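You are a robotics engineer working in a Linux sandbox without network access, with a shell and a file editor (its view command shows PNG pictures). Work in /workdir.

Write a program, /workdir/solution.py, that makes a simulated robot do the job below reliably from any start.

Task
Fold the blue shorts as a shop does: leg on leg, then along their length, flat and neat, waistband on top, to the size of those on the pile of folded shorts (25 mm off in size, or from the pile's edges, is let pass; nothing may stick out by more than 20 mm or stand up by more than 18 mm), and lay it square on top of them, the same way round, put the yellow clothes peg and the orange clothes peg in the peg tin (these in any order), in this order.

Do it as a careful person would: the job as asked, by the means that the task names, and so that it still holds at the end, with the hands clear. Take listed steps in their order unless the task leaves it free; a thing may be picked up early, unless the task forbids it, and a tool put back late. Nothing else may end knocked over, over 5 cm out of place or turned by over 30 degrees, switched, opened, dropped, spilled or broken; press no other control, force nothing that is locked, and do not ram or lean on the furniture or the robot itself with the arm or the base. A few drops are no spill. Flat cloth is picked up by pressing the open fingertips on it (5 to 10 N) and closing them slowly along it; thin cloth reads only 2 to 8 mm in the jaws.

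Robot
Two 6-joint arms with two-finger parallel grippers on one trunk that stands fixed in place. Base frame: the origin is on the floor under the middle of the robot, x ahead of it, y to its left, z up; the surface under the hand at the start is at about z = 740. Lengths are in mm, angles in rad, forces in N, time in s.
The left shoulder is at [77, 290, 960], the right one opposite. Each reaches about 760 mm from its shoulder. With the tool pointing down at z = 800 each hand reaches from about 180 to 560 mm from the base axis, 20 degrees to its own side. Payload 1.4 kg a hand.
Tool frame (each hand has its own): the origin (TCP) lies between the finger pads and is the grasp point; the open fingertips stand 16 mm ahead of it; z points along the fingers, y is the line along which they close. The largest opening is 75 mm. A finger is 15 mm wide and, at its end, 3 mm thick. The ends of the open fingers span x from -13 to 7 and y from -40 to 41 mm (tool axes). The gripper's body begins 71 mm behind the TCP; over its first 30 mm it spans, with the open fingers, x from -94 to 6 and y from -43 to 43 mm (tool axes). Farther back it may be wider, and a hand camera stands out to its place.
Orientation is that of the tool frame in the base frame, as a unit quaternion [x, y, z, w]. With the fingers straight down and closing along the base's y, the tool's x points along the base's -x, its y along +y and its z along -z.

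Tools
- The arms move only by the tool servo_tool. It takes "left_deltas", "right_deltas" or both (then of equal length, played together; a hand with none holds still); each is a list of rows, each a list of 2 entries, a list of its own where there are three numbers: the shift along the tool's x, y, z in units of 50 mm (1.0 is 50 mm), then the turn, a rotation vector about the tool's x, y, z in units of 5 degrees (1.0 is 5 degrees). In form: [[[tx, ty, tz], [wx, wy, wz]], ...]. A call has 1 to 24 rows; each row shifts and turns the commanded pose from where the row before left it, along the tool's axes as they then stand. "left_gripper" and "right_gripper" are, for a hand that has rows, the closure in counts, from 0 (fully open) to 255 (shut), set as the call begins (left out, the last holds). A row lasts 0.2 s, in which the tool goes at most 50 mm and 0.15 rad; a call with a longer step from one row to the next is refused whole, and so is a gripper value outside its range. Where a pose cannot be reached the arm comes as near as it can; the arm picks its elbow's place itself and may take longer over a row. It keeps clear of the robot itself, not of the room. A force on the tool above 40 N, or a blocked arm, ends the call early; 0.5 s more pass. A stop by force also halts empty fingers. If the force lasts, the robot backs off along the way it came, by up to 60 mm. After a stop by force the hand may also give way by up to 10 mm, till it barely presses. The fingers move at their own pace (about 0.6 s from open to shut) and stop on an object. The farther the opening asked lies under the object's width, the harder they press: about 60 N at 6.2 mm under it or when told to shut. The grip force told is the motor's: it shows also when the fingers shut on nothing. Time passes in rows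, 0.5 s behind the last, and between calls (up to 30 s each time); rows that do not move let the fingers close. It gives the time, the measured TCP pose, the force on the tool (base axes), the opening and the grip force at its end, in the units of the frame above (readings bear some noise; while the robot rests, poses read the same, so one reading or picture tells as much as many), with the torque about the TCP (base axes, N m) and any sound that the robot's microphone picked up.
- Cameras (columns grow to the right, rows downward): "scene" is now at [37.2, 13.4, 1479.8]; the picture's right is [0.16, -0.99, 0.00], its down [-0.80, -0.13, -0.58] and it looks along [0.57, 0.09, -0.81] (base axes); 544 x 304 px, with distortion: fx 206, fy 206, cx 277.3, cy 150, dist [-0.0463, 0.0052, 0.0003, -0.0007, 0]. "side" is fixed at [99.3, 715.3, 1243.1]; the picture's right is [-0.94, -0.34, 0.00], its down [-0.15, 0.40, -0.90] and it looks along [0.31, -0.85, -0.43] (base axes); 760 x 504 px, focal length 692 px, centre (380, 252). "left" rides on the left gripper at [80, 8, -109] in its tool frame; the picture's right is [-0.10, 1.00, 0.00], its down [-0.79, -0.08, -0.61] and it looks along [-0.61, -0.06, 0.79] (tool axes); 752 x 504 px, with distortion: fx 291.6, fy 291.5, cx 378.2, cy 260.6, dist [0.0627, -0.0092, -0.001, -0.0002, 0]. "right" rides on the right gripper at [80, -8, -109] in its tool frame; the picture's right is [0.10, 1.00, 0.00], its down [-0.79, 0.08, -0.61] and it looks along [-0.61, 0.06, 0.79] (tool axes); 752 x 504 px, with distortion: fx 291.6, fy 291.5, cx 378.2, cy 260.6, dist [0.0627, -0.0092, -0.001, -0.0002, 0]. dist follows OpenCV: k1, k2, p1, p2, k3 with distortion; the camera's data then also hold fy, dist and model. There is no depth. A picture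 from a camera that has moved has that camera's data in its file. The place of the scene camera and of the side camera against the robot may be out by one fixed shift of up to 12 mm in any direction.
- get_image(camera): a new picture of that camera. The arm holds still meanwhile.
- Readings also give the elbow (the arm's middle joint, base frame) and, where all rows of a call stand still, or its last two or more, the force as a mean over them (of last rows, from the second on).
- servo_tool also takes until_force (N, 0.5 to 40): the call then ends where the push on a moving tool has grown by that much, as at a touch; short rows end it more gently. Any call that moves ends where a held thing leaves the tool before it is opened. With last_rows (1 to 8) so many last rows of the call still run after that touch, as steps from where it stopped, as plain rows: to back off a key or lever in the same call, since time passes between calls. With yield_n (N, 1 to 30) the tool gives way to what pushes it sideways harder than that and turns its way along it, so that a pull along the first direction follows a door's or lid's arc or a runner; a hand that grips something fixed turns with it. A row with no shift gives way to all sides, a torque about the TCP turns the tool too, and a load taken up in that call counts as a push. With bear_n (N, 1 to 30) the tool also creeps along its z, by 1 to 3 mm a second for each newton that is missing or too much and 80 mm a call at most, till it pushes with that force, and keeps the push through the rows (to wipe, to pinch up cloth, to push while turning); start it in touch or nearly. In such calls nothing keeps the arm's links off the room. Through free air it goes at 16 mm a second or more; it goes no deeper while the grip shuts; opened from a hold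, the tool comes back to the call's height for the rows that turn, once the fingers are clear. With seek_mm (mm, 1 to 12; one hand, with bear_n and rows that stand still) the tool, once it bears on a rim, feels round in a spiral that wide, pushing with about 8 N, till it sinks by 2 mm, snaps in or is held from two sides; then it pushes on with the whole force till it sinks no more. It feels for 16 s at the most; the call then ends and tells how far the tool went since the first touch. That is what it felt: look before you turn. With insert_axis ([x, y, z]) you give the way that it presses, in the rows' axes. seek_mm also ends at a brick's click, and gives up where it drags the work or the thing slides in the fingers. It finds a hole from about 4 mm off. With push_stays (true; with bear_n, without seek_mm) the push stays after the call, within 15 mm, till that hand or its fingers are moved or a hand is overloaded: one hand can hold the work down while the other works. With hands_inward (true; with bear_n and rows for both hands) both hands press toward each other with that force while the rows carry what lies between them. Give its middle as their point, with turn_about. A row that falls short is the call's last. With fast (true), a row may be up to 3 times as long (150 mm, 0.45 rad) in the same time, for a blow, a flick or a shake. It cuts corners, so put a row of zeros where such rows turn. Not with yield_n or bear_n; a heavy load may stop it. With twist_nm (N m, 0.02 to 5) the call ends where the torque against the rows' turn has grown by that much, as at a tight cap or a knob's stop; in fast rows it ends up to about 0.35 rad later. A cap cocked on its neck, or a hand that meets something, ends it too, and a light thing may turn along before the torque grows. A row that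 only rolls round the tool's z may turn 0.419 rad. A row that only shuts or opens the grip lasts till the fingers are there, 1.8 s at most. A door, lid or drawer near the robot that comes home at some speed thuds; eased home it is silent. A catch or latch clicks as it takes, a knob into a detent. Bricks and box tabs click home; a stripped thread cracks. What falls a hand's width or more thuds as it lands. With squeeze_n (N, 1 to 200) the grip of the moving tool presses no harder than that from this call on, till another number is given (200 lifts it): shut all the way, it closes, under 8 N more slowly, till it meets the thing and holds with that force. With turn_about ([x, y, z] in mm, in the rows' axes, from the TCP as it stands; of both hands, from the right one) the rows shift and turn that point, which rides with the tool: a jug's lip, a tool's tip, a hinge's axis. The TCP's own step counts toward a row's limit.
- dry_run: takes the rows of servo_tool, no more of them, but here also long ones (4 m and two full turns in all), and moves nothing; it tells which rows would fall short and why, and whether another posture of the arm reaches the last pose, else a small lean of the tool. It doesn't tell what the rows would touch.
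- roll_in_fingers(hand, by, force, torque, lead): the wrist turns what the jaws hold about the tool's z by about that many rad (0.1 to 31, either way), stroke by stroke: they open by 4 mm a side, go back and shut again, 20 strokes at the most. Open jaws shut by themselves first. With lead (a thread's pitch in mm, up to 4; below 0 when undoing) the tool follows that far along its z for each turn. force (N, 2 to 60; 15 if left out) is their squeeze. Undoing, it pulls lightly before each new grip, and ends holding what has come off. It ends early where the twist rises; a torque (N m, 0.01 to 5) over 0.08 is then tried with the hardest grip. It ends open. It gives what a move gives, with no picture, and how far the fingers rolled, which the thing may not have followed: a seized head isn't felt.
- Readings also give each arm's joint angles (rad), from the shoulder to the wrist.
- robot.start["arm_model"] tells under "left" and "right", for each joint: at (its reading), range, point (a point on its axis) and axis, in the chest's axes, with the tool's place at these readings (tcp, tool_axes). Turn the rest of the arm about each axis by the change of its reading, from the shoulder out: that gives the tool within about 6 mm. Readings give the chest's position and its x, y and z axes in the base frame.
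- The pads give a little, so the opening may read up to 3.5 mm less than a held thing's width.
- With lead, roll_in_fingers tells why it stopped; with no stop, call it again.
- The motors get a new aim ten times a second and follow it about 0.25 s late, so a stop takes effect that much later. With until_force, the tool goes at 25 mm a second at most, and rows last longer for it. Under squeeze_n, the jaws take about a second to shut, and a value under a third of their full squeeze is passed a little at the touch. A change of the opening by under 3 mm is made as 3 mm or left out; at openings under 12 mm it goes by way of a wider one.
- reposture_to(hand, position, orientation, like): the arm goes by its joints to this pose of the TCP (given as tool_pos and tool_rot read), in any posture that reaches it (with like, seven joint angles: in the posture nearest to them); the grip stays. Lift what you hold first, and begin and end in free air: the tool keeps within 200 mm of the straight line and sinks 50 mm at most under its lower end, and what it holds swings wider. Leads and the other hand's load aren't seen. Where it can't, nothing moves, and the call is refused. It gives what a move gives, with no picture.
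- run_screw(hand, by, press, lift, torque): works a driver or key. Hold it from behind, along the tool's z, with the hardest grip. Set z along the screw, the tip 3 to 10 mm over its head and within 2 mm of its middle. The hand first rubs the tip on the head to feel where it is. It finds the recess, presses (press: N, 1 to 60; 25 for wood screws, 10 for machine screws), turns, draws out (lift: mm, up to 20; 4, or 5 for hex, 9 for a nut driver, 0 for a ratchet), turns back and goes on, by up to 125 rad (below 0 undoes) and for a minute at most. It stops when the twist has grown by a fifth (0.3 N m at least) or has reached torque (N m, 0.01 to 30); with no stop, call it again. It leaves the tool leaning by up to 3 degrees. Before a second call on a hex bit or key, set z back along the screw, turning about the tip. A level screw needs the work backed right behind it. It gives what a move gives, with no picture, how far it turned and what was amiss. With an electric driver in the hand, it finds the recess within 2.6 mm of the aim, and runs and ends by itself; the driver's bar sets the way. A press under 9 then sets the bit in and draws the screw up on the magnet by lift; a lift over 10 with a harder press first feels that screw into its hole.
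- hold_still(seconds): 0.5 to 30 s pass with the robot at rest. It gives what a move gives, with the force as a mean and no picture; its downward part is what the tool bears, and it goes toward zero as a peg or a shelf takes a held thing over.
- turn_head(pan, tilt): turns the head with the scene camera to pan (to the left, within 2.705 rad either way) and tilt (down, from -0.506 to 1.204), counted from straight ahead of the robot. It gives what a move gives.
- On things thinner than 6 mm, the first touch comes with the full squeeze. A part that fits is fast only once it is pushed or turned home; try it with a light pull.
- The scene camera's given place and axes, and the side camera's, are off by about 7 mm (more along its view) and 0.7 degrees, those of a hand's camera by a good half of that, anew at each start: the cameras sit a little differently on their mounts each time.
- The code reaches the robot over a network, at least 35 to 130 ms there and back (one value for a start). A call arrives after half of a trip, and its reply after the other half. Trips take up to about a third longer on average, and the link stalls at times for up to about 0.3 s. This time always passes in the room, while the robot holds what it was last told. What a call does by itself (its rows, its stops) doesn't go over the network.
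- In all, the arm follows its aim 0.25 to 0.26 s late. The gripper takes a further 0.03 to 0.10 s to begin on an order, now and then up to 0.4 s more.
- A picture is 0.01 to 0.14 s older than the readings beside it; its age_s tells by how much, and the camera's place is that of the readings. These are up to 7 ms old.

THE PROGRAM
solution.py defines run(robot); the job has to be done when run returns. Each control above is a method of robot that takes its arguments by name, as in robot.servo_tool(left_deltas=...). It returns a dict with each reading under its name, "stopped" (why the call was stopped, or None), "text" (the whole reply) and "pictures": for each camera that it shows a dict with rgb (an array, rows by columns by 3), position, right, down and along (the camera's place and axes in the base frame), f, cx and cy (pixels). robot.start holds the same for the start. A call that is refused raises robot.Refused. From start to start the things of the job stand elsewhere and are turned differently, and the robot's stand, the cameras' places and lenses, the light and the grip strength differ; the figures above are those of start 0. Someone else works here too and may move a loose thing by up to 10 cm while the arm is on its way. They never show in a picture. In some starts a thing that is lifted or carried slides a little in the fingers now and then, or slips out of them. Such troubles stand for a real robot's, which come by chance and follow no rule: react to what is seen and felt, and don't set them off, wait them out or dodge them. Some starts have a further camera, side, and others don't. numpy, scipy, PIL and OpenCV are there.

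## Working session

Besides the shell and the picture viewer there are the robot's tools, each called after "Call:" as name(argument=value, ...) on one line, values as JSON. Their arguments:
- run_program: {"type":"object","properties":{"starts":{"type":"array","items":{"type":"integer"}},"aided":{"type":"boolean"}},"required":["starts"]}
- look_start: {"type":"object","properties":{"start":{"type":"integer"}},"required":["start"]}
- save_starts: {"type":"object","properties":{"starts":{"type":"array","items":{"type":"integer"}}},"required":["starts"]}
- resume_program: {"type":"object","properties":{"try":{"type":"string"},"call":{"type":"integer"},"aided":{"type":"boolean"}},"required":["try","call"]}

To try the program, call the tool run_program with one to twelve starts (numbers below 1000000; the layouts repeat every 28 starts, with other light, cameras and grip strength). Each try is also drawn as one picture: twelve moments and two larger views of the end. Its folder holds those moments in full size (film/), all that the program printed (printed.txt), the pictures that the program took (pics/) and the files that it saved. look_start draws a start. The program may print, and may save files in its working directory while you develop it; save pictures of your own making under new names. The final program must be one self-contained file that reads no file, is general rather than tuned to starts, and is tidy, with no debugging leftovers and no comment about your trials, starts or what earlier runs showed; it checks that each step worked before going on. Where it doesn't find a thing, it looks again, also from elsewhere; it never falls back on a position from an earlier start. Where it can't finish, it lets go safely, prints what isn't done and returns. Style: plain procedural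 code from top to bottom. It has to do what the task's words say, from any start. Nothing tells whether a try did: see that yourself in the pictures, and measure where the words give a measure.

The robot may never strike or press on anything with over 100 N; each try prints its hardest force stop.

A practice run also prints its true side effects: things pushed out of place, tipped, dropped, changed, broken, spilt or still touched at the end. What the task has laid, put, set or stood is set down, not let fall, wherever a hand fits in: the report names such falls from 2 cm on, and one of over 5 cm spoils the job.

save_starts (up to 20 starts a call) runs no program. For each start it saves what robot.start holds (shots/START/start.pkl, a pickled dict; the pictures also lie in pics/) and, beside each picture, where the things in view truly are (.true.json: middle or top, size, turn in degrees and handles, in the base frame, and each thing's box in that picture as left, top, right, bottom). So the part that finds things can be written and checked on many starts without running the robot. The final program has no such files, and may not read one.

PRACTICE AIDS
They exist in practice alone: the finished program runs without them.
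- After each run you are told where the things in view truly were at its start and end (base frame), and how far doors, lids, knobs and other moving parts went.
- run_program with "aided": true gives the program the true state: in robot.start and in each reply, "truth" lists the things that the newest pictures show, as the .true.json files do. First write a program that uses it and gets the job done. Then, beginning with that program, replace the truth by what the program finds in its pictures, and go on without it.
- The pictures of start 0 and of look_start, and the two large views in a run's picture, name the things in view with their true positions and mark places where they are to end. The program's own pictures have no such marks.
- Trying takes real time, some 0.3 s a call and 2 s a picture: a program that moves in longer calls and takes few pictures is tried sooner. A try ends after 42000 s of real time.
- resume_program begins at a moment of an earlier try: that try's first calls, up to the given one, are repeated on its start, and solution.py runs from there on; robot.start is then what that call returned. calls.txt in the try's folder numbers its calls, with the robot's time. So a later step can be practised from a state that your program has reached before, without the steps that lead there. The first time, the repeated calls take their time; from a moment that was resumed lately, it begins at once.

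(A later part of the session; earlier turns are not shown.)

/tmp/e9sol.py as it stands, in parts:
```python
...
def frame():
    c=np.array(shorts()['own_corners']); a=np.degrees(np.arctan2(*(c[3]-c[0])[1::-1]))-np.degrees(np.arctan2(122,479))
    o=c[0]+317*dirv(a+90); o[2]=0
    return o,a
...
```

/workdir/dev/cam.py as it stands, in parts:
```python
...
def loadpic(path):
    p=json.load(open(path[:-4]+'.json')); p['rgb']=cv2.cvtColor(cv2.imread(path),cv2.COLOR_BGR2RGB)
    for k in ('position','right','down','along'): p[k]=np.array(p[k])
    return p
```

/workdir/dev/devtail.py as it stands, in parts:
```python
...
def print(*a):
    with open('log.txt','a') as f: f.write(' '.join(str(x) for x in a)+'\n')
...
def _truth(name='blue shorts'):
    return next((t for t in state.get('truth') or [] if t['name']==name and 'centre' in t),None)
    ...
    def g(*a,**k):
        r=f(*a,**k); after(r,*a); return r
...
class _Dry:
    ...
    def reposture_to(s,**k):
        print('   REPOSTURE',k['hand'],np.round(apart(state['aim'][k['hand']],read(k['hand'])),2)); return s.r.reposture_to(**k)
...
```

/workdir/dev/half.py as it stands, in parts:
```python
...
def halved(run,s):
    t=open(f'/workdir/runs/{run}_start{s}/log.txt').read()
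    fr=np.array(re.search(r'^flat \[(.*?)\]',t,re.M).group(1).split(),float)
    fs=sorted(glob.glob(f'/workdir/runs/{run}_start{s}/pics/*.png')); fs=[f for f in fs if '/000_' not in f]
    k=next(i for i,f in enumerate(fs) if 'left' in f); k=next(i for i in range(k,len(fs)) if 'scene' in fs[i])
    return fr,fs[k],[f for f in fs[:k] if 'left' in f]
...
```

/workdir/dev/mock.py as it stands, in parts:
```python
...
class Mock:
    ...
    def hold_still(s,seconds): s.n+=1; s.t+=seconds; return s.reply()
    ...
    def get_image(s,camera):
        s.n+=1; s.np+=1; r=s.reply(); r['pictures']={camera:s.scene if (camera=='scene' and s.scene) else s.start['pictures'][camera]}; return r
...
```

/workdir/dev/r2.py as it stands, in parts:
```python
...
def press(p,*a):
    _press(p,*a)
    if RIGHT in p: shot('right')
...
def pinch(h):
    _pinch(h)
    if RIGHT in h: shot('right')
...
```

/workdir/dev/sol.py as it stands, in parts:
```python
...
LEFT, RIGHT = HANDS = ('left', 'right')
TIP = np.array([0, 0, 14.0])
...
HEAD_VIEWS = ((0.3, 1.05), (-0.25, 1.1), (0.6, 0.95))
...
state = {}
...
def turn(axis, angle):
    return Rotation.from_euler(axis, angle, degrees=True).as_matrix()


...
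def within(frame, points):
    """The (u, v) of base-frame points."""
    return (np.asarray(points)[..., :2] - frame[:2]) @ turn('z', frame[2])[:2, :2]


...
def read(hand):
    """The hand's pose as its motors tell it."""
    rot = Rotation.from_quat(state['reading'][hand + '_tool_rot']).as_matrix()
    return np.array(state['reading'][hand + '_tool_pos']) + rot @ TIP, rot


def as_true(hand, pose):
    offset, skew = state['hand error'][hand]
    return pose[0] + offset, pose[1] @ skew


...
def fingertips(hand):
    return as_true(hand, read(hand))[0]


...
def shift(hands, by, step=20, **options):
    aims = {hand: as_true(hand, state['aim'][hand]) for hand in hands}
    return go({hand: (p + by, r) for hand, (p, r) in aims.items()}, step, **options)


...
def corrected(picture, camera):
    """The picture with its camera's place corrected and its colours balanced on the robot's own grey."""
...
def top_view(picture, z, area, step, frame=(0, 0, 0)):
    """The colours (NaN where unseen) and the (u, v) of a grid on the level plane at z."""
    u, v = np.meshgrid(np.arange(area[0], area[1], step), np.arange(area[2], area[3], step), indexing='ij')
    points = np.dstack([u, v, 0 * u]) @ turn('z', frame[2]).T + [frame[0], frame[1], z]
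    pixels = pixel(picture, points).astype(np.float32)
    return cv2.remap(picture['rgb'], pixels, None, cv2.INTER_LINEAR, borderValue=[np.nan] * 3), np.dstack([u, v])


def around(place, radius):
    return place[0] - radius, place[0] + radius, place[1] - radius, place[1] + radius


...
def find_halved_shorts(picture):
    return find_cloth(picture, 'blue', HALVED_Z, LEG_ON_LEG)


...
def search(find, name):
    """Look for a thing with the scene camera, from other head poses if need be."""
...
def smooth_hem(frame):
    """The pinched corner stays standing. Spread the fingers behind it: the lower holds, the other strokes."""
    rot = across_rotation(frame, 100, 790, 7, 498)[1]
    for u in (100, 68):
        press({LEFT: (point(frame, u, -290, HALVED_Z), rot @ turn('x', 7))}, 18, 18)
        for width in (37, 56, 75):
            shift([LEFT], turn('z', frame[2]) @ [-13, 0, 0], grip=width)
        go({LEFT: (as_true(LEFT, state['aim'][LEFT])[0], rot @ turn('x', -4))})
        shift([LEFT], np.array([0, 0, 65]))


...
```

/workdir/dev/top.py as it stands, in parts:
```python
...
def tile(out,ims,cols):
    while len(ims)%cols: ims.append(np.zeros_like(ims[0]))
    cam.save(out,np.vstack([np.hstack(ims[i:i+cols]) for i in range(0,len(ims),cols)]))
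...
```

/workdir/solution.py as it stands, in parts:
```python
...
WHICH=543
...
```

View /workdir/view/a.png

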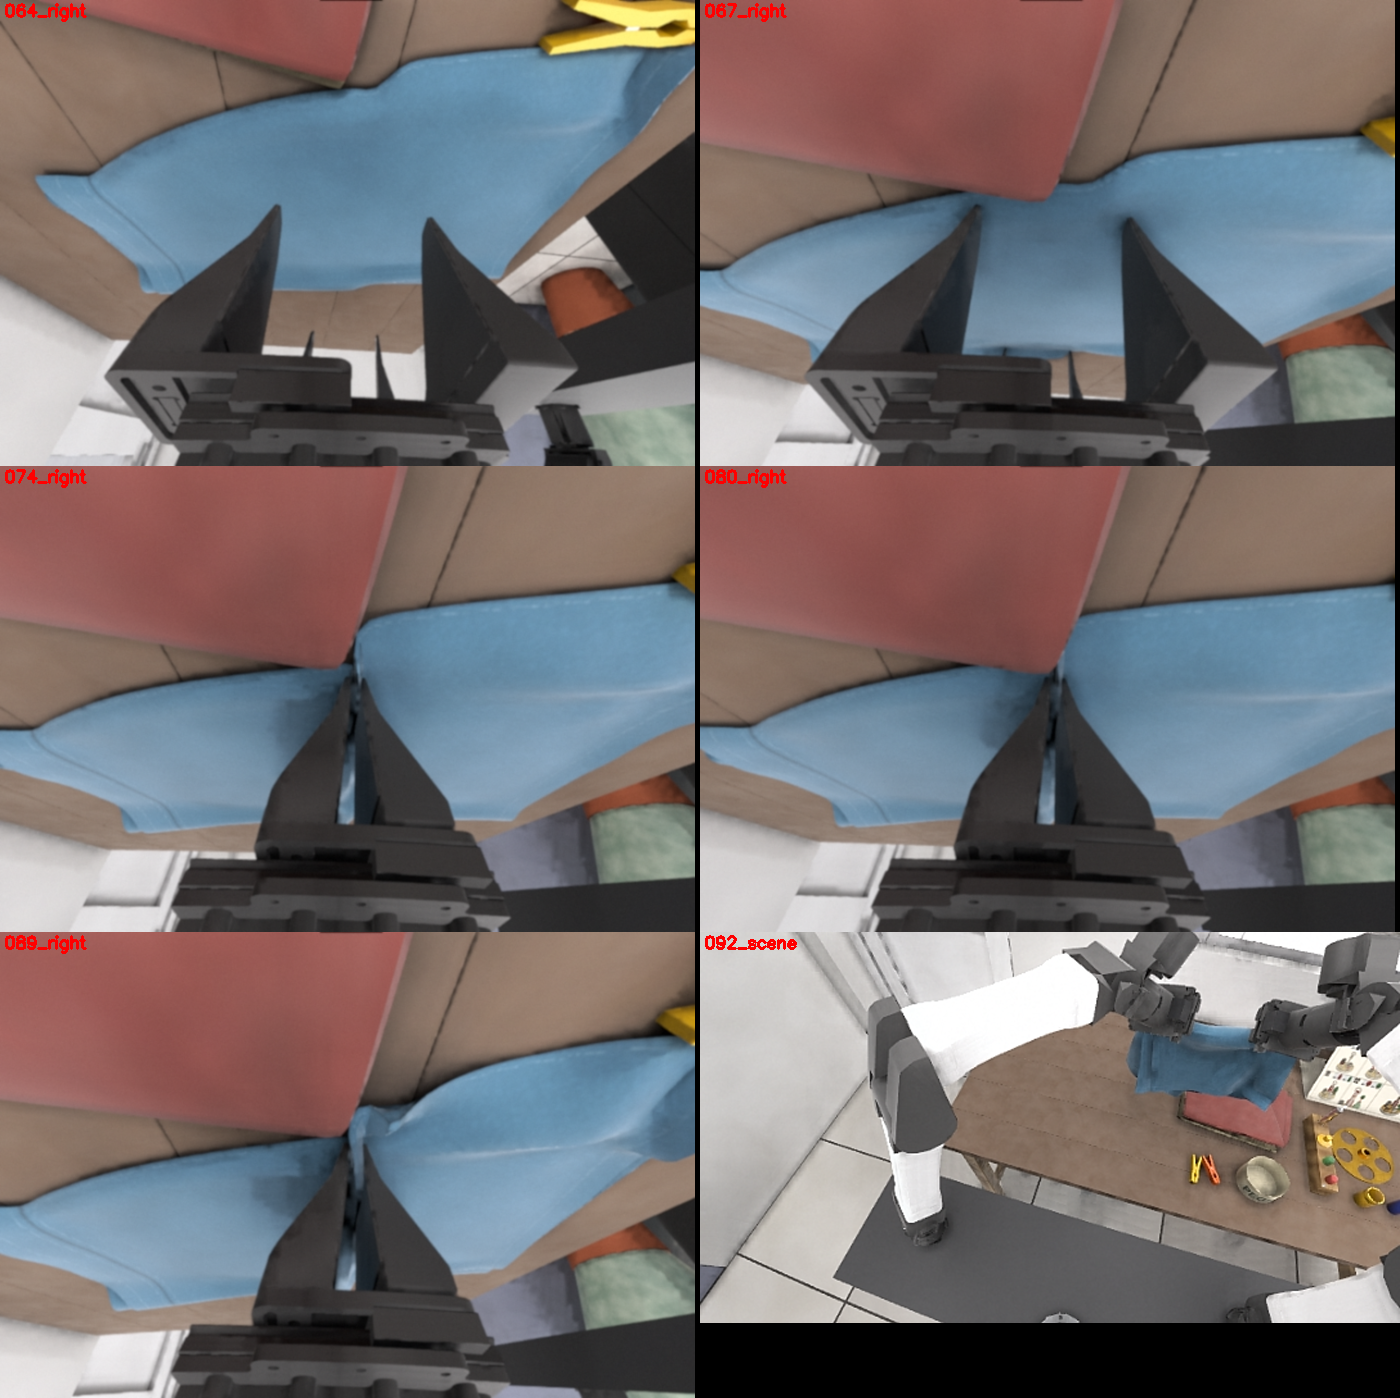

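```bash
cd /workdir/dev; cat cam.py | head -40; cat ../runs/029_start543/pics/067_right.json | head -60; cat top.py | head -40
```

```text
import numpy as np, cv2, pickle, json, glob
def project(p, P):
    P=np.asarray(P,float); d=P-np.asarray(p['position'])
    x=d@np.asarray(p['right']); y=d@np.asarray(p['down']); z=d@np.asarray(p['along'])
    zz=np.where(z>1,z,np.nan)
    x=x/zz; y=y/zz
    if 'dist' in p:
        k1,k2,p1,p2,k3=p['dist']; r2=x*x+y*y
        g=1+k1*r2+k2*r2*r2+k3*r2**3
        g=np.where(r2<3.2,g,np.nan)
        x,y=x*g+2*p1*x*y+p2*(r2+2*x*x), y*g+p1*(r2+2*y*y)+2*p2*x*y
    return np.stack([p['f']*x+p['cx'], p.get('fy',p['f'])*y+p['cy']],-1)
def ortho(p, z=742, x0=100,x1=950,y0=-600,y1=750,res=1.0):
    X,Y=np.meshgrid(np.arange(x1,x0,-res),np.arange(y1,y0,-res),indexing='ij')
    uv=project(p,np.stack([X,Y,np.full_like(X,z)],-1)).astype(np.float32)
    uv=np.nan_to_num(uv,nan=-10)
    return cv2.remap(p['rgb'],uv[...,0],uv[...,1],cv2.INTER_CUBIC)
def grid(im,x0=100,x1=950,y0=-600,y1=750,res=1.0,step=100):
    im=im.copy()
    for x in range(int(np.ceil(x0/step)*step),int(x1),step):
        r=int((x1-x)/res); cv2.line(im,(0,r),(12,r),(255,255,0),1); cv2.putText(im,str(x),(14,r+4),0,0.4,(255,255,0),1)
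        for y in range(int(np.ceil(y0/step)*step),int(y1),step):
            c=int((y1-y)/res); cv2.drawMarker(im,(c,r),(255,255,0),cv2.MARKER_CROSS,5,1)
    for y in range(int(np.ceil(y0/step)*step),int(y1),step):
        c=int((y1-y)/res); cv2.putText(im,str(y),(c-12,12),0,0.4,(255,255,0),1)
    return im
def load(i): return pickle.load(open(f'/workdir/shots/{i}/start.pkl','rb'))
def truth(i):
    T={}
    for f in glob.glob(f'/workdir/shots/{i}/pics/*.true.json'):
        for t in json.load(open(f))['things']:
            if 'centre' in t: T[t['name']]=t
    return T
def save(name,rgb): cv2.imwrite(f'/workdir/view/{name}.png',cv2.cvtColor(rgb,cv2.COLOR_RGB2BGR))
def loadpic(path):
    p=json.load(open(path[:-4]+'.json')); p['rgb']=cv2.cvtColor(cv2.imread(path),cv2.COLOR_BGR2RGB)
    for k in ('position','right','down','along'): p[k]=np.array(p[k])
    return p
{"position": [534.6, -249.6, 849.4], "right": [-0.9959, -0.0851, -0.0303], "down": [-0.0765, 0.6164, 0.7838], "along": [-0.0479, 0.7829, -0.6204], "f": 291.6, "cx": 378.2, "cy": 260.6, "fy": 291.5, "dist": [0.0627, -0.0092, -0.001, -0.0002, 0], "model": "radial", "age_s": 0.082}"""top.py out run which cols res starts... : top views in the true pile frame of the scene pictures; which = 'last', or 'm' (each measure while holding)"""
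import sys,glob,re,numpy as np,cv2,cam,sol as S
def info(run,s):
    t=open(f'/workdir/runs/{run}_start{s}/log.txt').read()
    m=re.findall(r'^pile \[(.*?)\] true',t,re.M); pile=np.array(m[0].split(),float)
    m=re.search(r'scene err \[(.*?)\]',t); err=np.array(m.group(1).split(),float)
    return pile,err,t
def view(f,pile,err,res=1.0,z=790,area=(-80,380,-400,80)):
    p=cam.loadpic(f); p['position']=p['position']+err; p['axes']=np.array([p['right'],p['down'],p['along']]); p['rgb']=p['rgb'].astype(np.float32)
    im=np.nan_to_num(S.top_view(p,z,area,res,pile)[0])[::-1,::-1].clip(0,255).astype(np.uint8).copy()
    pts=np.array([((area[3]-v)/res,(area[1]-u)/res) for u,v in S.PILE]).round().astype(np.int32)
    for a in pts: cv2.circle(im,tuple(map(int,a)),2,(255,255,0),-1)
    return im
def tile(out,ims,cols):
    while len(ims)%cols: ims.append(np.zeros_like(ims[0]))
    cam.save(out,np.vstack([np.hstack(ims[i:i+cols]) for i in range(0,len(ims),cols)]))
def scenes(run,s): return sorted(glob.glob(f'/workdir/runs/{run}_start{s}/pics/*_scene.png'))
if __name__=='__main__':
    out,run,which,cols,res=sys.argv[1:6]; ims=[]
    for s in sys.argv[6:]:
        pile,err,t=info(run,s); fs=scenes(run,s)
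        if which=='last': fs=fs[-1:]
        else: fs=[fs[int(k)] for k in which.split(',')]
        for f in fs:
            im=view(f,pile,err,float(res)); cv2.putText(im,s+' '+f.split('/')[-1][:3],(4,16),0,0.6,(255,255,0),2); ims.append(im)
    tile(out,ims,int(cols))
```

```bash
cd /workdir/dev; cat > tv.py <<'E'
"""tv.py out z half res cols files... : top views centred under the hand"""
import sys,numpy as np,cv2,cam,top,sol as S
out,z,h,res,cols=sys.argv[1],float(sys.argv[2]),float(sys.argv[3]),float(sys.argv[4]),int(sys.argv[5]); ims=[]
for f in sys.argv[6:]:
    p=cam.loadpic(f); p['axes']=np.array([p['right'],p['down'],p['along']]); p['rgb']=p['rgb'].astype(np.float32)
    s=1 if 'left' in f else -1
    A=np.array([[-0.10*s,1,0],[-0.79,-0.08*s,-0.61],[-0.61,-0.06*s,0.79]]); R=p['axes'].T@A
    tip=p['position']+R@(np.array([0,0,14])-[80,8*s,-109]); print(f[-16:],tip.round(),np.degrees(np.arccos(-R[2,2])).round())
    zz=tip[2]+2 if z==0 else z
    im=np.nan_to_num(S.top_view(p,zz,S.around(tip,h),res)[0])[::-1,::-1].clip(0,255).astype(np.uint8).copy()
    c=int(h/res)
    for k in range(-int(h/20),int(h/20)+1):
        for j in range(-int(h/20),int(h/20)+1): cv2.circle(im,(int(c+k*20/res),int(c+j*20/res)),1 if (k or j) else 3,(255,255,0),-1)
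    cv2.putText(im,f.split('/')[-1][:-4],(4,16),0,0.5,(255,255,0),1); ims.append(im)
top.tile(out,ims,cols)
E
P=../runs/029_start543/pics; python tv.py a 0 120 0.5 3 $P/067_right.png $P/074_right.png $P/089_right.png
```

```text
cs/067_right.png [ 528. -142.  750.] 14.0
cs/074_right.png [ 526. -141.  747.] 15.0
cs/089_right.png [ 525. -140.  749.] 15.0
```

View /workdir/view/a.png

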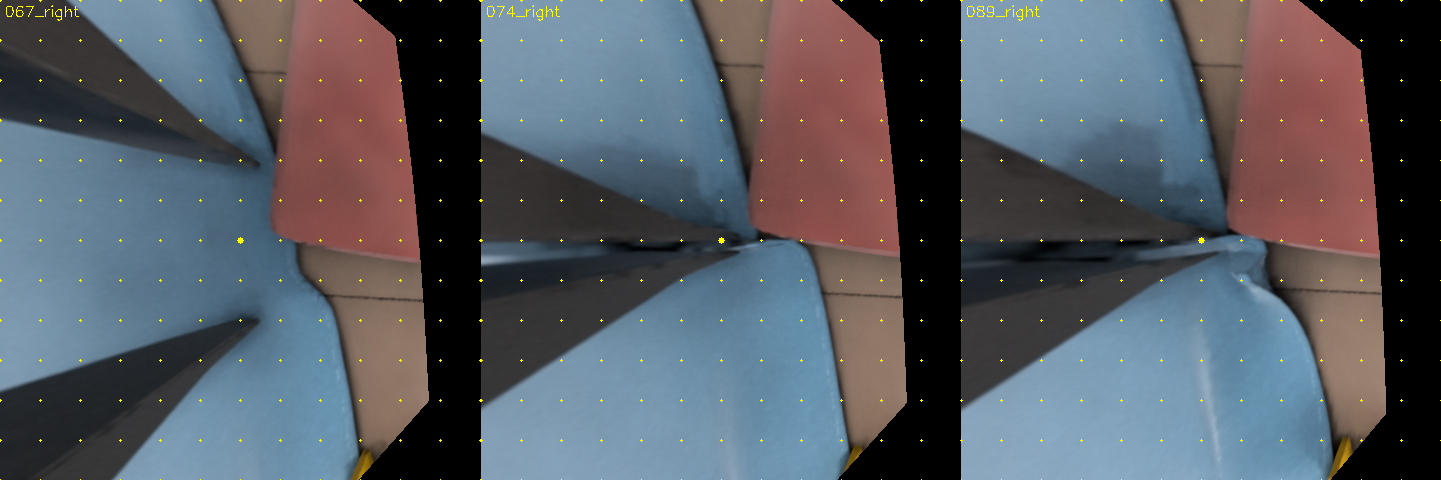

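```bash
cd /workdir/dev; cat > mg.py <<'E'
"""mg.py runs: margin of the right grip from the cloth's edge against the first pinch"""
import sys,re,glob,ast,numpy as np,cv2,cam,half,sol as S
rows=[]
for d in sorted(sum([glob.glob(f'/workdir/runs/{a}_start*') for a in sys.argv[1:]],[])):
    run,s=d.split('/')[-1].split('_start')
    try:
        t=open(d+'/log.txt').read(); m=re.search(r'^halved \[(.*?)\] scene err \[(.*?)\]\n +true top \S+ (.*)',t,re.M); t2=t[m.end():]
        err=np.array(m.group(2).split(),float); c=np.array(ast.literal_eval(m.group(3)))
        f=half.halved(run,s)[1]
        pr=re.search(r'^press.*\| r \[(.*?)\]',t2,re.M); w=float(re.search(r'^pinch.*\| r .*w=(\S+)',t2,re.M).group(1)); wl=float(re.search(r'^pinch.*?\| l .*?w=(\S+)',t2,re.M).group(1))
        pl=re.search(r'^press.*\| l \[(.*?)\]',t2,re.M)
    except Exception as e: continue
    S.state['camera error']={'scene':err}
    r=S.find_halved_shorts(S.corrected(cam.loadpic(f),'scene'))
    if r is None: continue
    fr,_,edge=r; L=S.within(fr,edge); g=S.within(fr,np.array(pr.group(1).split(),float)); gl=S.within(fr,np.array(pl.group(1).split(),float))
    e=lambda u,side: np.median(L[(abs(L[:,0]-u)<8)&((L[:,1]>-100)==side),1])
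    cc=S.within(fr,c); dv=cc[1,1]-cc[0,1]; dw=cc[2,1]-cc[3,1]
    fold=np.median(L[(abs(L[:,0]-225)<25)&(L[:,1]>-100),1])
    rows.append((g[1]-e(g[0]+37,False),f'{run} {s} L{int(s)%28:<2d} head {fr[2]:5.1f} fold {fold:4.0f} width240 {fold-e(242,False):4.0f} grip u {g[0]:4.0f} v {g[1]-fold:4.0f} margin {g[1]-e(g[0]+37,False):3.0f} hem dv {dv:4.0f} waist dv {dw:4.0f} wR {w} {"<<<" if w<5.5 else ""}   left v {gl[1]-fold:4.0f} wL {wl}'))
for _,r in sorted(rows): print(r)
E
python mg.py 022 023 024 025 027 028 2>&1 | tail -70
```

```text
025 474 L26 head   4.7 fold   -8 width240  268 grip u  200 v -253 margin  16 hem dv   20 waist dv   20 wR 3.7 <<<   left v  -26 wL 8.7
025 471 L23 head   1.3 fold   -8 width240  267 grip u  206 v -250 margin  17 hem dv    1 waist dv    0 wR 7.6    left v  -28 wL 9.0
027 515 L11 head   4.6 fold   -5 width240  267 grip u  206 v -250 margin  17 hem dv  -19 waist dv   -5 wR 6.7    left v  -28 wL 4.5
028 549 L17 head   2.3 fold   -5 width240  266 grip u  208 v -248 margin  17 hem dv   11 waist dv   -4 wR 5.9    left v  -26 wL 6.6
028 543 L11 head   6.1 fold   -9 width240  267 grip u  208 v -249 margin  18 hem dv  -19 waist dv  -17 wR 3.7 <<<   left v  -28 wL 6.7
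022 422 L2  head   0.3 fold   -4 width240  267 grip u  197 v -250 margin  19 hem dv    7 waist dv  -21 wR 7.2    left v  -25 wL 6.7
027 530 L26 head   4.9 fold   -6 width240  269 grip u  206 v -248 margin  20 hem dv   -1 waist dv   10 wR 3.4 <<<   left v  -27 wL 6.7
025 452 L4  head   2.0 fold   -4 width240  270 grip u  203 v -249 margin  20 hem dv    3 waist dv   -7 wR 6.7    left v  -27 wL 7.4
022 421 L1  head   0.5 fold   -5 width240  268 grip u  193 v -250 margin  20 hem dv    7 waist dv  -12 wR 8.5    left v  -25 wL 6.5
028 558 L26 head   4.2 fold   -6 width240  269 grip u  212 v -247 margin  21 hem dv   -2 waist dv   16 wR 8.1    left v  -27 wL 8.7
028 535 L3  head   1.3 fold   -3 width240  270 grip u  208 v -249 margin  21 hem dv    3 waist dv   -1 wR 6.5    left v  -26 wL 9.3
027 525 L21 head   5.7 fold   -5 width240  269 grip u  202 v -249 margin  21 hem dv   -5 waist dv    7 wR 4.3 <<<   left v  -26 wL 8.2
028 540 L8  head   1.8 fold   -3 width240  273 grip u  209 v -251 margin  21 hem dv   -2 waist dv   -4 wR 6.5    left v  -27 wL 9.1
027 514 L10 head   5.6 fold   -9 width240  269 grip u  205 v -248 margin  21 hem dv  -12 waist dv  -11 wR 6.6    left v  -29 wL 6.5
022 445 L25 head  -0.5 fold   -9 width240  266 grip u  197 v -245 margin  22 hem dv    4 waist dv   -4 wR 7.3    left v  -25 wL 6.8
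025 462 L14 head   1.1 fold   -5 width240  269 grip u  207 v -247 margin  22 hem dv    1 waist dv   -3 wR 7.3    left v  -24 wL 6.9
027 523 L19 head   1.4 fold   -5 width240  269 grip u  201 v -248 margin  22 hem dv    3 waist dv   -8 wR 7.7    left v  -26 wL 7.7
028 532 L0  head   1.5 fold   -5 width240  270 grip u  205 v -248 margin  22 hem dv   -4 waist dv   -7 wR 6.9    left v  -25 wL 8.1
025 459 L11 head   4.8 fold   -3 width240  273 grip u  207 v -251 margin  22 hem dv  -12 waist dv   -4 wR 8.2    left v  -28 wL 6.5
025 458 L10 head   4.8 fold   -5 width240  271 grip u  201 v -250 margin  22 hem dv    8 waist dv  -11 wR 7.2    left v  -27 wL 7.5
027 509 L5  head   0.3 fold   -5 width240  271 grip u  202 v -249 margin  22 hem dv    2 waist dv   -9 wR 7.6    left v  -25 wL 7.4
027 508 L4  head   2.0 fold   -5 width240  271 grip u  202 v -248 margin  22 hem dv    2 waist dv   -2 wR 6.8    left v  -26 wL 9.2
025 456 L8  head   2.9 fold   -1 width240  275 grip u  204 v -252 margin  23 hem dv   -7 waist dv   12 wR 8.1    left v  -27 wL 6.7
025 468 L20 head  -0.2 fold   -5 width240  271 grip u  202 v -249 margin  23 hem dv   -7 waist dv  -15 wR 6.2    left v  -25 wL 8.0
025 450 L2  head   1.6 fold   -5 width240  269 grip u  205 v -247 margin  23 hem dv    1 waist dv   -1 wR 6.5    left v  -26 wL 8.5
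027 519 L15 head   2.4 fold   -5 width240  272 grip u  203 v -248 margin  24 hem dv   10 waist dv   12 wR 6.8    left v  -26 wL 8.4
027 520 L16 head   4.2 fold   -5 width240  273 grip u  203 v -250 margin  24 hem dv    1 waist dv   16 wR 6.5    left v  -26 wL 8.8
022 430 L10 head   1.5 fold   -7 width240  272 grip u  187 v -251 margin  24 hem dv  -12 waist dv  -25 wR 6.5    left v  -28 wL 7.8
027 516 L12 head   3.0 fold   -3 width240  272 grip u  203 v -248 margin  24 hem dv   -7 waist dv  -18 wR 6.6    left v  -27 wL 7.3
025 464 L16 head   3.2 fold   -5 width240  273 grip u  204 v -249 margin  24 hem dv   -1 waist dv   17 wR 8.6    left v  -27 wL 6.9
028 553 L21 head   5.1 fold   -5 width240  274 grip u  209 v -248 margin  25 hem dv   -7 waist dv  -15 wR 8.4    left v  -26 wL 8.2
027 513 L9  head   1.6 fold   -5 width240  272 grip u  203 v -247 margin  25 hem dv   10 waist dv   12 wR 6.1    left v  -28 wL 7.8
022 431 L11 head   2.1 fold   -4 width240  272 grip u  197 v -248 margin  25 hem dv   -9 waist dv  -13 wR 7.3    left v  -25 wL 7.3
022 433 L13 head  -1.0 fold   -4 width240  274 grip u  196 v -250 margin  25 hem dv    3 waist dv  -26 wR 6.2    left v  -26 wL 6.6
022 438 L18 head  -0.3 fold   -4 width240  274 grip u  193 v -248 margin  26 hem dv   -8 waist dv  -13 wR 8.0    left v  -27 wL 7.1
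025 486 L10 head   5.5 fold   -3 width240  273 grip u  219 v -244 margin  26 hem dv   -3 waist dv    3 wR 2.5 <<<   left v  -27 wL 7.7
022 423 L3  head  -0.2 fold   -5 width240  273 grip u  192 v -250 margin  26 hem dv   -8 waist dv  -22 wR 8.0    left v  -27 wL 7.2
028 554 L22 head   3.2 fold   -3 width240  275 grip u  207 v -249 margin  26 hem dv   -5 waist dv   -6 wR 7.8    left v  -27 wL 7.5
028 538 L6  head   5.4 fold   -2 width240  276 grip u  205 v -250 margin  26 hem dv  -20 waist dv  -25 wR 7.5    left v  -26 wL 9.2
022 434 L14 head   1.0 fold   -8 width240  267 grip u  201 v -241 margin  27 hem dv    3 waist dv  -10 wR 8.0    left v  -25 wL 5.7
025 457 L9  head   1.3 fold   -3 width240  275 grip u  205 v -248 margin  27 hem dv   11 waist dv   11 wR 6.8    left v  -26 wL 9.2
028 541 L9  head   3.1 fold   -4 width240  274 grip u  210 v -247 margin  27 hem dv   12 waist dv   16 wR 7.1    left v  -24 wL 7.8
027 511 L7  head   1.7 fold   -2 width240  276 grip u  202 v -249 margin  27 hem dv   -8 waist dv   -6 wR 7.6    left v  -26 wL 7.2
028 533 L1  head   2.0 fold   -2 width240  275 grip u  208 v -247 margin  27 hem dv   10 waist dv   20 wR 8.6    left v  -24 wL 11.2
022 424 L4  head  -1.7 fold   -3 width240  276 grip u  190 v -249 margin  29 hem dv    3 waist dv  -26 wR 7.6    left v  -29 wL 8.6
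028 556 L24 head   2.3 fold   -1 width240  278 grip u  213 v -247 margin  30 hem dv   16 waist dv   15 wR 6.2    left v  -23 wL 10.4
022 436 L16 head   1.5 fold   -3 width240  276 grip u  193 v -246 margin  33 hem dv   -8 waist dv  -22 wR 0.0 <<<   left v  -26 wL 6.8
022 426 L6  head   2.2 fold   -0 width240  282 grip u  198 v -248 margin  35 hem dv   -3 waist dv  -50 wR 7.8    left v  -26 wL 10.8
```

```bash
cd /workdir/dev; cat > r3.py <<'E'


# ---- resume harness: from just before smooth_hem
CFG={543:([321.7,158.3,0.2],[10,24,-15],[-0.4,2.1,-3.1])}
def snap(tag):
    r=state['robot'].get_image(camera='left'); state['truth']=r.get('truth')
    t=_truth(); f=state['frame']; p=fingertips(LEFT); a=as_true(LEFT,state['aim'][LEFT])[0]
    c=np.array(t['own_corners']) if t else np.zeros((1,3))
    print('  #',tag,'tip',np.r_[within(f,p),p[2]].round().astype(int).tolist(),'aim',np.r_[within(f,a),a[2]].round().astype(int).tolist(),state['reading']['left_wrist_force'],np.c_[within(f,c),c[:,2]].round().astype(int).tolist())
_f2=follow
def follow(*a,**k):
    r=_f2(*a,**k); snap(str(k.get('grip'))); return r
def run(robot):
    fr,off,rv=CFG[WHICH]
    state.update({'robot': robot, 'reading': robot.hold_still(seconds=0.5), 'head': HEAD_VIEWS[0],
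                  'camera error': {camera: np.zeros(3) for camera in ('scene', *HANDS)},
                  'hand error': {hand: (np.zeros(3), np.eye(3)) for hand in HANDS}})
    state['hand error'][LEFT]=(np.array(off,float),Rotation.from_rotvec(rv,degrees=True).as_matrix())
    state['aim']={h:read(h) for h in HANDS}; state['frame']=np.array(fr)
    try:
        snap('begin'); smooth_hem(state['frame'])
    except Exception: print(traceback.format_exc())
E
(cat sol.py devtail.py; echo WHICH=543; cat r3.py) > ../solution.py
```

```text
(no output)
```

Call:
resume_program(try="028_start543", call=27, aided=true)

```text
start 543: the program ran to its end; ended at 48 s after 30 calls; force stops 0; side effects: none; picture: runs/030_start543/film.png
truly, at the start (base frame, mm): blue shorts middle [553.0, 160.0, 743.0], its own corners (two of the hem, then the upper outer ends) [[315.0, -157.0, 746.0], [315.0, 477.0, 746.0], [795.0, 358.0, 747.0], [794.0, -35.0, 750.0]], the middle of its top edge [795.0, 160.0, 743.0], 100% lying open; yellow clothes peg middle [382.0, -192.0, 748.0], turned -15.0 degrees; peg tin top [405.0, -388.0, 744.0], turned -102.0 degrees; orange clothes peg middle [402.0, -269.0, 748.0], turned 25.0 degrees; peg tin middle [405.0, -388.0, 765.0], turned -102.0 degrees; red stopper middle [443.0, -545.0, 785.0], turned -90.0 degrees; green stopper middle [495.0, -545.0, 785.0], turned -90.0 degrees; folded red shorts middle [659.0, -338.0, 764.0], turned -93.0 degrees; folded beige shorts middle [653.0, -332.0, 748.0], turned -95.0 degrees
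truly, at the end (base frame, mm): blue shorts middle [540.0, 0.0, 745.0], its own corners (two of the hem, then the upper outer ends) [[315.0, -173.0, 742.0], [301.0, -170.0, 750.0], [775.0, -61.0, 745.0], [786.0, -36.0, 747.0]], the middle of its top edge [774.0, 130.0, 764.0], 51% lying open; yellow clothes peg middle [382.0, -192.0, 748.0], turned -15.0 degrees; peg tin top [405.0, -388.0, 744.0], turned -102.0 degrees; orange clothes peg middle [402.0, -269.0, 748.0], turned 25.0 degrees; peg tin middle [405.0, -388.0, 765.0], turned -102.0 degrees; red stopper middle [443.0, -545.0, 785.0], turned -90.0 degrees; green stopper middle [495.0, -545.0, 785.0], turned -90.0 degrees; mustard pot middle [435.0, -655.0, 762.0], turned -90.0 degrees; folded beige shorts middle [653.0, -332.0, 748.0], turned -95.0 degrees; folded red shorts middle [659.0, -338.0, 764.0], turned -93.0 degrees; blue liner middle [435.0, -735.0, 767.0], turned -90.0 degrees; mustard lid middle [556.0, -545.0, 774.0], turned -90.0 degrees; cruet post middle [615.0, -545.0, 806.0], turned -90.0 degrees
```

```bash
cd /workdir; cat runs/030_start543/log.txt
```

```text
  # begin tip [45, -294, 796] aim [45, -294, 796] [0.0, 0.5, -2.6] [[-8, -324, 742], [35, -333, 761], [459, -208, 752], [468, -191, 747]]
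  # 18 tip [104, -295, 789] aim [100, -290, 758] [-1.2, 1.7, 1.3] [[-8, -324, 742], [35, -333, 761], [459, -208, 752], [468, -191, 747]]
  # None tip [103, -295, 767] aim [96, -285, 730] [2.1, -0.4, 2.3] [[-8, -324, 742], [35, -333, 761], [459, -208, 752], [468, -191, 747]]
press t=34 | l [ 425 -137  767] d=[  7 -10  37] Fz=2 w=17.8
  # 37 tip [94, -293, 751] aim [83, -285, 730] [8.5, -5.4, 2.4] [[-7, -325, 742], [37, -330, 760], [458, -211, 751], [467, -192, 747]]
  # 56 tip [84, -295, 752] aim [70, -285, 730] [8.2, -6.1, -0.1] [[-7, -325, 742], [38, -330, 761], [458, -212, 751], [467, -192, 747]]
  # 75 tip [74, -298, 753] aim [57, -285, 730] [8.0, -5.6, 0.2] [[-6, -328, 742], [36, -328, 761], [457, -214, 749], [466, -193, 747]]
  # None tip [65, -296, 754] aim [57, -285, 730] [5.7, -4.4, 1.6] [[-12, -327, 742], [22, -324, 766], [455, -217, 748], [464, -196, 747]]
  # None tip [55, -287, 796] aim [57, -285, 795] [0.1, 0.8, -3.2] [[-12, -326, 742], [15, -333, 768], [455, -217, 748], [464, -196, 747]]
  # 18 tip [69, -297, 786] aim [68, -290, 758] [-5.6, 4.8, -0.1] [[-12, -326, 742], [15, -333, 768], [455, -217, 748], [464, -196, 747]]
  # None tip [68, -298, 767] aim [67, -283, 730] [-0.6, -1.2, 1.7] [[-12, -326, 742], [15, -333, 768], [455, -217, 748], [464, -196, 747]]
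press t=42 | l [ 391 -139  767] d=[  2 -15  37] Fz=2 w=17.8
  # 37 tip [60, -294, 751] aim [54, -283, 730] [6.0, -5.0, 1.0] [[-12, -326, 742], [19, -330, 769], [454, -220, 747], [464, -196, 747]]
  # 56 tip [53, -296, 753] aim [41, -283, 730] [7.6, -4.7, 0.6] [[-6, -330, 742], [18, -332, 770], [454, -220, 747], [464, -196, 747]]
  # 75 tip [42, -296, 754] aim [28, -283, 730] [7.2, -5.1, 0.0] [[-6, -331, 742], [-14, -333, 758], [454, -219, 746], [464, -196, 747]]
  # None tip [35, -295, 755] aim [28, -283, 730] [5.5, -3.4, 2.0] [[-7, -331, 742], [-20, -334, 748], [453, -221, 746], [464, -196, 747]]
  # None tip [26, -285, 795] aim [28, -283, 795] [0.1, 1.3, -3.0] [[-8, -331, 742], [-22, -328, 750], [453, -221, 745], [464, -196, 747]]
```

```bash
cd /workdir/dev; python - <<'E'
t=open('r3.py').read()
t=t.replace("    try:\n        snap('begin')","""    try:
        tip,rot=read(LEFT); tip=tip+[0,0,25]
        state['reading']=robot.reposture_to(hand=LEFT,position=(tip-rot@TIP).tolist(),orientation=Rotation.from_matrix(rot).as_quat().tolist()); state['aim'][LEFT]=(tip,rot)
        snap('begin')""")
open('r3.py','w').write(t)
E
(cat sol.py devtail.py; echo WHICH=543; cat r3.py) > ../solution.py
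```

```text
(no output)
```

Call:
resume_program(try="028_start543", call=27, aided=true)

```text
start 543: the program ran to its end; ended at 50 s after 31 calls; force stops 0; side effects: none; picture: runs/031_start543/film.png
truly, at the start (base frame, mm): blue shorts middle [553.0, 160.0, 743.0], its own corners (two of the hem, then the upper outer ends) [[315.0, -157.0, 746.0], [315.0, 477.0, 746.0], [795.0, 358.0, 747.0], [794.0, -35.0, 750.0]], the middle of its top edge [795.0, 160.0, 743.0], 100% lying open; yellow clothes peg middle [382.0, -192.0, 748.0], turned -15.0 degrees; peg tin top [405.0, -388.0, 744.0], turned -102.0 degrees; orange clothes peg middle [402.0, -269.0, 748.0], turned 25.0 degrees; peg tin middle [405.0, -388.0, 765.0], turned -102.0 degrees; red stopper middle [443.0, -545.0, 785.0], turned -90.0 degrees; green stopper middle [495.0, -545.0, 785.0], turned -90.0 degrees; folded red shorts middle [659.0, -338.0, 764.0], turned -93.0 degrees; folded beige shorts middle [653.0, -332.0, 748.0], turned -95.0 degrees
truly, at the end (base frame, mm): blue shorts middle [546.0, -7.0, 745.0], its own corners (two of the hem, then the upper outer ends) [[329.0, -194.0, 742.0], [333.0, -212.0, 758.0], [786.0, -46.0, 748.0], [793.0, -28.0, 747.0]], the middle of its top edge [771.0, 140.0, 765.0], 52% lying open; yellow clothes peg middle [386.0, -212.0, 748.0], turned 6.0 degrees; peg tin top [405.0, -388.0, 744.0], turned -102.0 degrees; orange clothes peg middle [402.0, -269.0, 748.0], turned 25.0 degrees; peg tin middle [405.0, -388.0, 765.0], turned -102.0 degrees; red stopper middle [443.0, -545.0, 785.0], turned -90.0 degrees; green stopper middle [495.0, -545.0, 785.0], turned -90.0 degrees; mustard pot middle [435.0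, -655.0, 762.0], turned -90.0 degrees; folded beige shorts middle [653.0, -332.0, 748.0], turned -95.0 degrees; folded red shorts middle [659.0, -338.0, 764.0], turned -93.0 degrees; blue liner middle [435.0, -735.0, 767.0], turned -90.0 degrees; mustard lid middle [556.0, -545.0, 774.0], turned -90.0 degrees; cruet post middle [615.0, -545.0, 806.0], turned -90.0 degrees
```

```bash
cd /workdir; cat runs/031_start543/log.txt
```

```text
  # begin tip [43, -289, 800] aim [45, -294, 821] [-0.5, 1.4, -3.1] [[-8, -324, 742], [35, -333, 761], [459, -208, 752], [468, -191, 747]]
  # 18 tip [103, -289, 773] aim [100, -290, 758] [-2.9, 2.5, 1.9] [[-8, -324, 742], [35, -333, 761], [459, -208, 752], [468, -191, 747]]
  # None tip [105, -293, 748] aim [97, -291, 730] [1.6, -1.1, 4.1] [[-8, -324, 742], [36, -334, 762], [459, -208, 752], [468, -191, 747]]
press t=35 | l [ 428 -134  748] d=[ 8 -1 18] Fz=4 w=17.8
  # 37 tip [102, -296, 749] aim [84, -291, 730] [7.1, -3.6, 4.4] [[-1, -328, 742], [42, -338, 761], [459, -208, 752], [468, -191, 747]]
  # 56 tip [93, -298, 750] aim [71, -291, 730] [7.7, -2.5, 4.6] [[1, -331, 742], [45, -341, 762], [459, -208, 751], [468, -190, 747]]
  # 75 tip [86, -302, 751] aim [58, -291, 730] [7.9, -3.5, 4.3] [[5, -336, 742], [45, -346, 764], [460, -208, 750], [468, -190, 747]]
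  # None tip [77, -301, 752] aim [58, -291, 730] [6.0, -2.2, 7.0] [[-2, -337, 742], [40, -349, 764], [462, -208, 748], [470, -190, 747]]
  # None tip [59, -288, 777] aim [58, -291, 795] [2.1, -0.9, -1.9] [[-2, -337, 742], [22, -354, 769], [462, -208, 748], [470, -190, 747]]
  # 18 tip [73, -290, 770] aim [68, -290, 758] [-2.6, 1.1, 1.9] [[-2, -337, 742], [22, -355, 768], [462, -208, 748], [470, -190, 747]]
  # None tip [71, -294, 748] aim [63, -290, 730] [0.5, 0.2, 4.2] [[-2, -337, 742], [22, -355, 768], [462, -208, 748], [470, -190, 747]]
press t=44 | l [ 394 -135  748] d=[ 8 -4 18] Fz=4 w=17.8
  # 37 tip [67, -296, 749] aim [50, -290, 730] [6.5, -2.7, 5.9] [[5, -339, 742], [20, -358, 767], [462, -208, 748], [470, -190, 747]]
  # 56 tip [61, -300, 751] aim [37, -290, 730] [6.1, -2.4, 5.0] [[10, -345, 742], [24, -363, 767], [462, -208, 748], [470, -190, 747]]
  # 75 tip [53, -303, 751] aim [24, -290, 730] [6.9, -3.1, 4.4] [[14, -350, 742], [23, -368, 765], [462, -208, 748], [470, -189, 747]]
  # None tip [42, -302, 754] aim [24, -290, 730] [4.6, -0.7, 5.9] [[7, -353, 742], [12, -372, 758], [464, -206, 748], [471, -188, 747]]
  # None tip [24, -285, 776] aim [24, -290, 795] [1.3, 0.8, -3.1] [[6, -352, 742], [10, -370, 758], [464, -206, 748], [471, -188, 747]]
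```

```bash
cd /workdir/dev; cp sol.py sol_028.py; python - <<'E'
t=open('sol.py').read()
old="""        for width in (37, 56, 75):
            shift([LEFT], turn('z', frame[2]) @ [-13, 0, 0], grip=width)
"""
new="""        start = fingertips(LEFT)
        for width, back in ((37, 17), (56, 25), (75, 34)):
            shift([LEFT], (start + turn('z', frame[2]) @ [-back, 4, 0] - fingertips(LEFT)) * [1, 1, 0], grip=width)
"""
assert old in t
open('sol.py','w').write(t.replace(old,new))
E
(cat sol.py devtail.py; echo WHICH=543; cat r3.py) > ../solution.py
```

```text
(no output)
```

Call:
resume_program(try="028_start543", call=27, aided=true)

```text
start 543: the program ran to its end; ended at 49 s after 31 calls; force stops 0; side effects: none; picture: runs/032_start543/film.png
truly, at the start (base frame, mm): blue shorts middle [553.0, 160.0, 743.0], its own corners (two of the hem, then the upper outer ends) [[315.0, -157.0, 746.0], [315.0, 477.0, 746.0], [795.0, 358.0, 747.0], [794.0, -35.0, 750.0]], the middle of its top edge [795.0, 160.0, 743.0], 100% lying open; yellow clothes peg middle [382.0, -192.0, 748.0], turned -15.0 degrees; peg tin top [405.0, -388.0, 744.0], turned -102.0 degrees; orange clothes peg middle [402.0, -269.0, 748.0], turned 25.0 degrees; peg tin middle [405.0, -388.0, 765.0], turned -102.0 degrees; red stopper middle [443.0, -545.0, 785.0], turned -90.0 degrees; green stopper middle [495.0, -545.0, 785.0], turned -90.0 degrees; folded red shorts middle [659.0, -338.0, 764.0], turned -93.0 degrees; folded beige shorts middle [653.0, -332.0, 748.0], turned -95.0 degrees
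truly, at the end (base frame, mm): blue shorts middle [538.0, -3.0, 745.0], its own corners (two of the hem, then the upper outer ends) [[307.0, -172.0, 742.0], [312.0, -192.0, 760.0], [776.0, -59.0, 747.0], [783.0, -39.0, 747.0]], the middle of its top edge [772.0, 130.0, 764.0], 52% lying open; yellow clothes peg middle [385.0, -202.0, 748.0], turned -2.0 degrees; peg tin top [405.0, -388.0, 744.0], turned -102.0 degrees; orange clothes peg middle [402.0, -269.0, 748.0], turned 25.0 degrees; peg tin middle [405.0, -388.0, 765.0], turned -102.0 degrees; red stopper middle [443.0, -545.0, 785.0], turned -90.0 degrees; green stopper middle [495.0, -545.0, 785.0], turned -90.0 degrees; mustard pot middle [435.0, -655.0, 762.0], turned -90.0 degrees; folded beige shorts middle [653.0, -332.0, 748.0], turned -95.0 degrees; blue liner middle [435.0, -735.0, 767.0], turned -90.0 degrees; folded red shorts middle [659.0, -338.0, 764.0], turned -93.0 degrees; mustard lid middle [556.0, -545.0, 774.0], turned -90.0 degrees; cruet post middle [615.0, -545.0, 806.0], turned -90.0 degrees
```

```bash
cd /workdir; cat $(ls -d runs/*_start543 | tail -1)/log.txt
```

```text
  # begin tip [43, -289, 800] aim [45, -294, 821] [-0.5, 1.4, -3.1] [[-8, -324, 742], [35, -333, 761], [459, -208, 752], [468, -191, 747]]
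  # 18 tip [101, -287, 768] aim [100, -290, 758] [-4.2, 3.7, 1.5] [[-8, -324, 742], [35, -333, 761], [459, -208, 752], [468, -191, 747]]
  # None tip [102, -292, 748] aim [99, -293, 730] [-5.9, 5.7, 4.1] [[-8, -325, 742], [36, -335, 763], [459, -208, 752], [468, -191, 747]]
press t=35 | l [ 425 -133  748] d=[ 3  1 18] Fz=4 w=17.8
  # 37 tip [98, -295, 749] aim [82, -289, 730] [6.2, -3.3, 4.3] [[-1, -329, 742], [43, -339, 762], [459, -208, 752], [468, -191, 747]]
  # 56 tip [86, -296, 751] aim [61, -282, 730] [7.6, -3.4, 3.3] [[2, -332, 742], [41, -343, 764], [460, -208, 750], [468, -190, 747]]
  # 75 tip [71, -292, 751] aim [44, -274, 730] [6.9, -4.1, 2.8] [[-2, -330, 743], [35, -337, 771], [461, -209, 749], [469, -191, 747]]
  # None tip [65, -288, 753] aim [44, -274, 730] [6.2, -2.9, 6.3] [[-8, -329, 742], [26, -339, 771], [459, -211, 749], [467, -192, 747]]
  # None tip [46, -271, 780] aim [44, -274, 795] [2.1, -1.0, -1.9] [[-9, -327, 742], [13, -344, 768], [459, -212, 748], [467, -193, 747]]
  # 18 tip [71, -287, 763] aim [68, -290, 758] [-7.3, 5.6, 0.7] [[-9, -327, 742], [13, -344, 768], [459, -212, 748], [467, -193, 747]]
  # None tip [69, -292, 748] aim [65, -293, 730] [-4.3, 4.9, 4.3] [[-8, -328, 742], [14, -348, 767], [459, -212, 748], [467, -192, 747]]
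press t=43 | l [ 392 -134  748] d=[ 4  1 18] Fz=4 w=17.8
  # 37 tip [67, -296, 749] aim [48, -289, 730] [6.2, -2.3, 5.7] [[0, -333, 742], [22, -352, 766], [459, -212, 748], [467, -192, 747]]
  # 56 tip [53, -298, 751] aim [26, -281, 730] [6.2, -3.4, 3.8] [[0, -337, 742], [18, -356, 767], [459, -212, 748], [467, -192, 747]]
  # 75 tip [36, -293, 751] aim [8, -271, 730] [6.4, -3.7, 3.2] [[-8, -332, 742], [-1, -352, 761], [459, -214, 747], [467, -194, 747]]
  # None tip [28, -288, 754] aim [8, -271, 730] [4.6, -1.0, 5.5] [[-15, -331, 742], [-10, -351, 760], [454, -219, 747], [462, -199, 747]]
  # None tip [9, -269, 780] aim [8, -271, 795] [1.2, -0.9, -2.3] [[-16, -330, 742], [-11, -350, 760], [454, -219, 747], [461, -199, 747]]
```

```bash
cd /workdir/dev; sed -i 's/rot @ turn(.x., 7))}, 18, 18)/rot @ turn('"'x'"', 7))}, 18, 8)/' sol.py; grep -n "turn('x', 7)" sol.py; (cat sol.py devtail.py; echo WHICH=543; cat r3.py) > ../solution.py
```

```text
523:        press({LEFT: (point(frame, u, -290, HALVED_Z), rot @ turn('x', 7))}, 18, 8)
```

Call:
resume_program(try="028_start543", call=27, aided=true)

```text
start 543: the program ran to its end; ended at 49 s after 31 calls; force stops 0; side effects: none; picture: runs/033_start543/film.png
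truly, at the start (base frame, mm): blue shorts middle [553.0, 160.0, 743.0], its own corners (two of the hem, then the upper outer ends) [[315.0, -157.0, 746.0], [315.0, 477.0, 746.0], [795.0, 358.0, 747.0], [794.0, -35.0, 750.0]], the middle of its top edge [795.0, 160.0, 743.0], 100% lying open; yellow clothes peg middle [382.0, -192.0, 748.0], turned -15.0 degrees; peg tin top [405.0, -388.0, 744.0], turned -102.0 degrees; orange clothes peg middle [402.0, -269.0, 748.0], turned 25.0 degrees; peg tin middle [405.0, -388.0, 765.0], turned -102.0 degrees; red stopper middle [443.0, -545.0, 785.0], turned -90.0 degrees; green stopper middle [495.0, -545.0, 785.0], turned -90.0 degrees; folded red shorts middle [659.0, -338.0, 764.0], turned -93.0 degrees; folded beige shorts middle [653.0, -332.0, 748.0], turned -95.0 degrees
truly, at the end (base frame, mm): blue shorts middle [522.0, -3.0, 745.0], its own corners (two of the hem, then the upper outer ends) [[276.0, -149.0, 742.0], [289.0, -169.0, 768.0], [753.0, -83.0, 748.0], [763.0, -63.0, 747.0]], the middle of its top edge [768.0, 106.0, 764.0], 52% lying open; yellow clothes peg middle [382.0, -192.0, 748.0], turned -15.0 degrees; peg tin top [405.0, -388.0, 744.0], turned -102.0 degrees; orange clothes peg middle [402.0, -269.0, 748.0], turned 25.0 degrees; peg tin middle [405.0, -388.0, 765.0], turned -102.0 degrees; red stopper middle [443.0, -545.0, 785.0], turned -90.0 degrees; green stopper middle [495.0, -545.0, 785.0], turned -90.0 degrees; mustard pot middle [435.0, -655.0, 762.0], turned -90.0 degrees; folded beige shorts middle [653.0, -332.0, 748.0], turned -95.0 degrees; folded red shorts middle [659.0, -338.0, 764.0], turned -93.0 degrees; blue liner middle [435.0, -735.0, 767.0], turned -90.0 degrees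; mustard lid middle [556.0, -545.0, 774.0], turned -90.0 degrees; cruet post middle [615.0, -545.0, 806.0], turned -90.0 degrees
```

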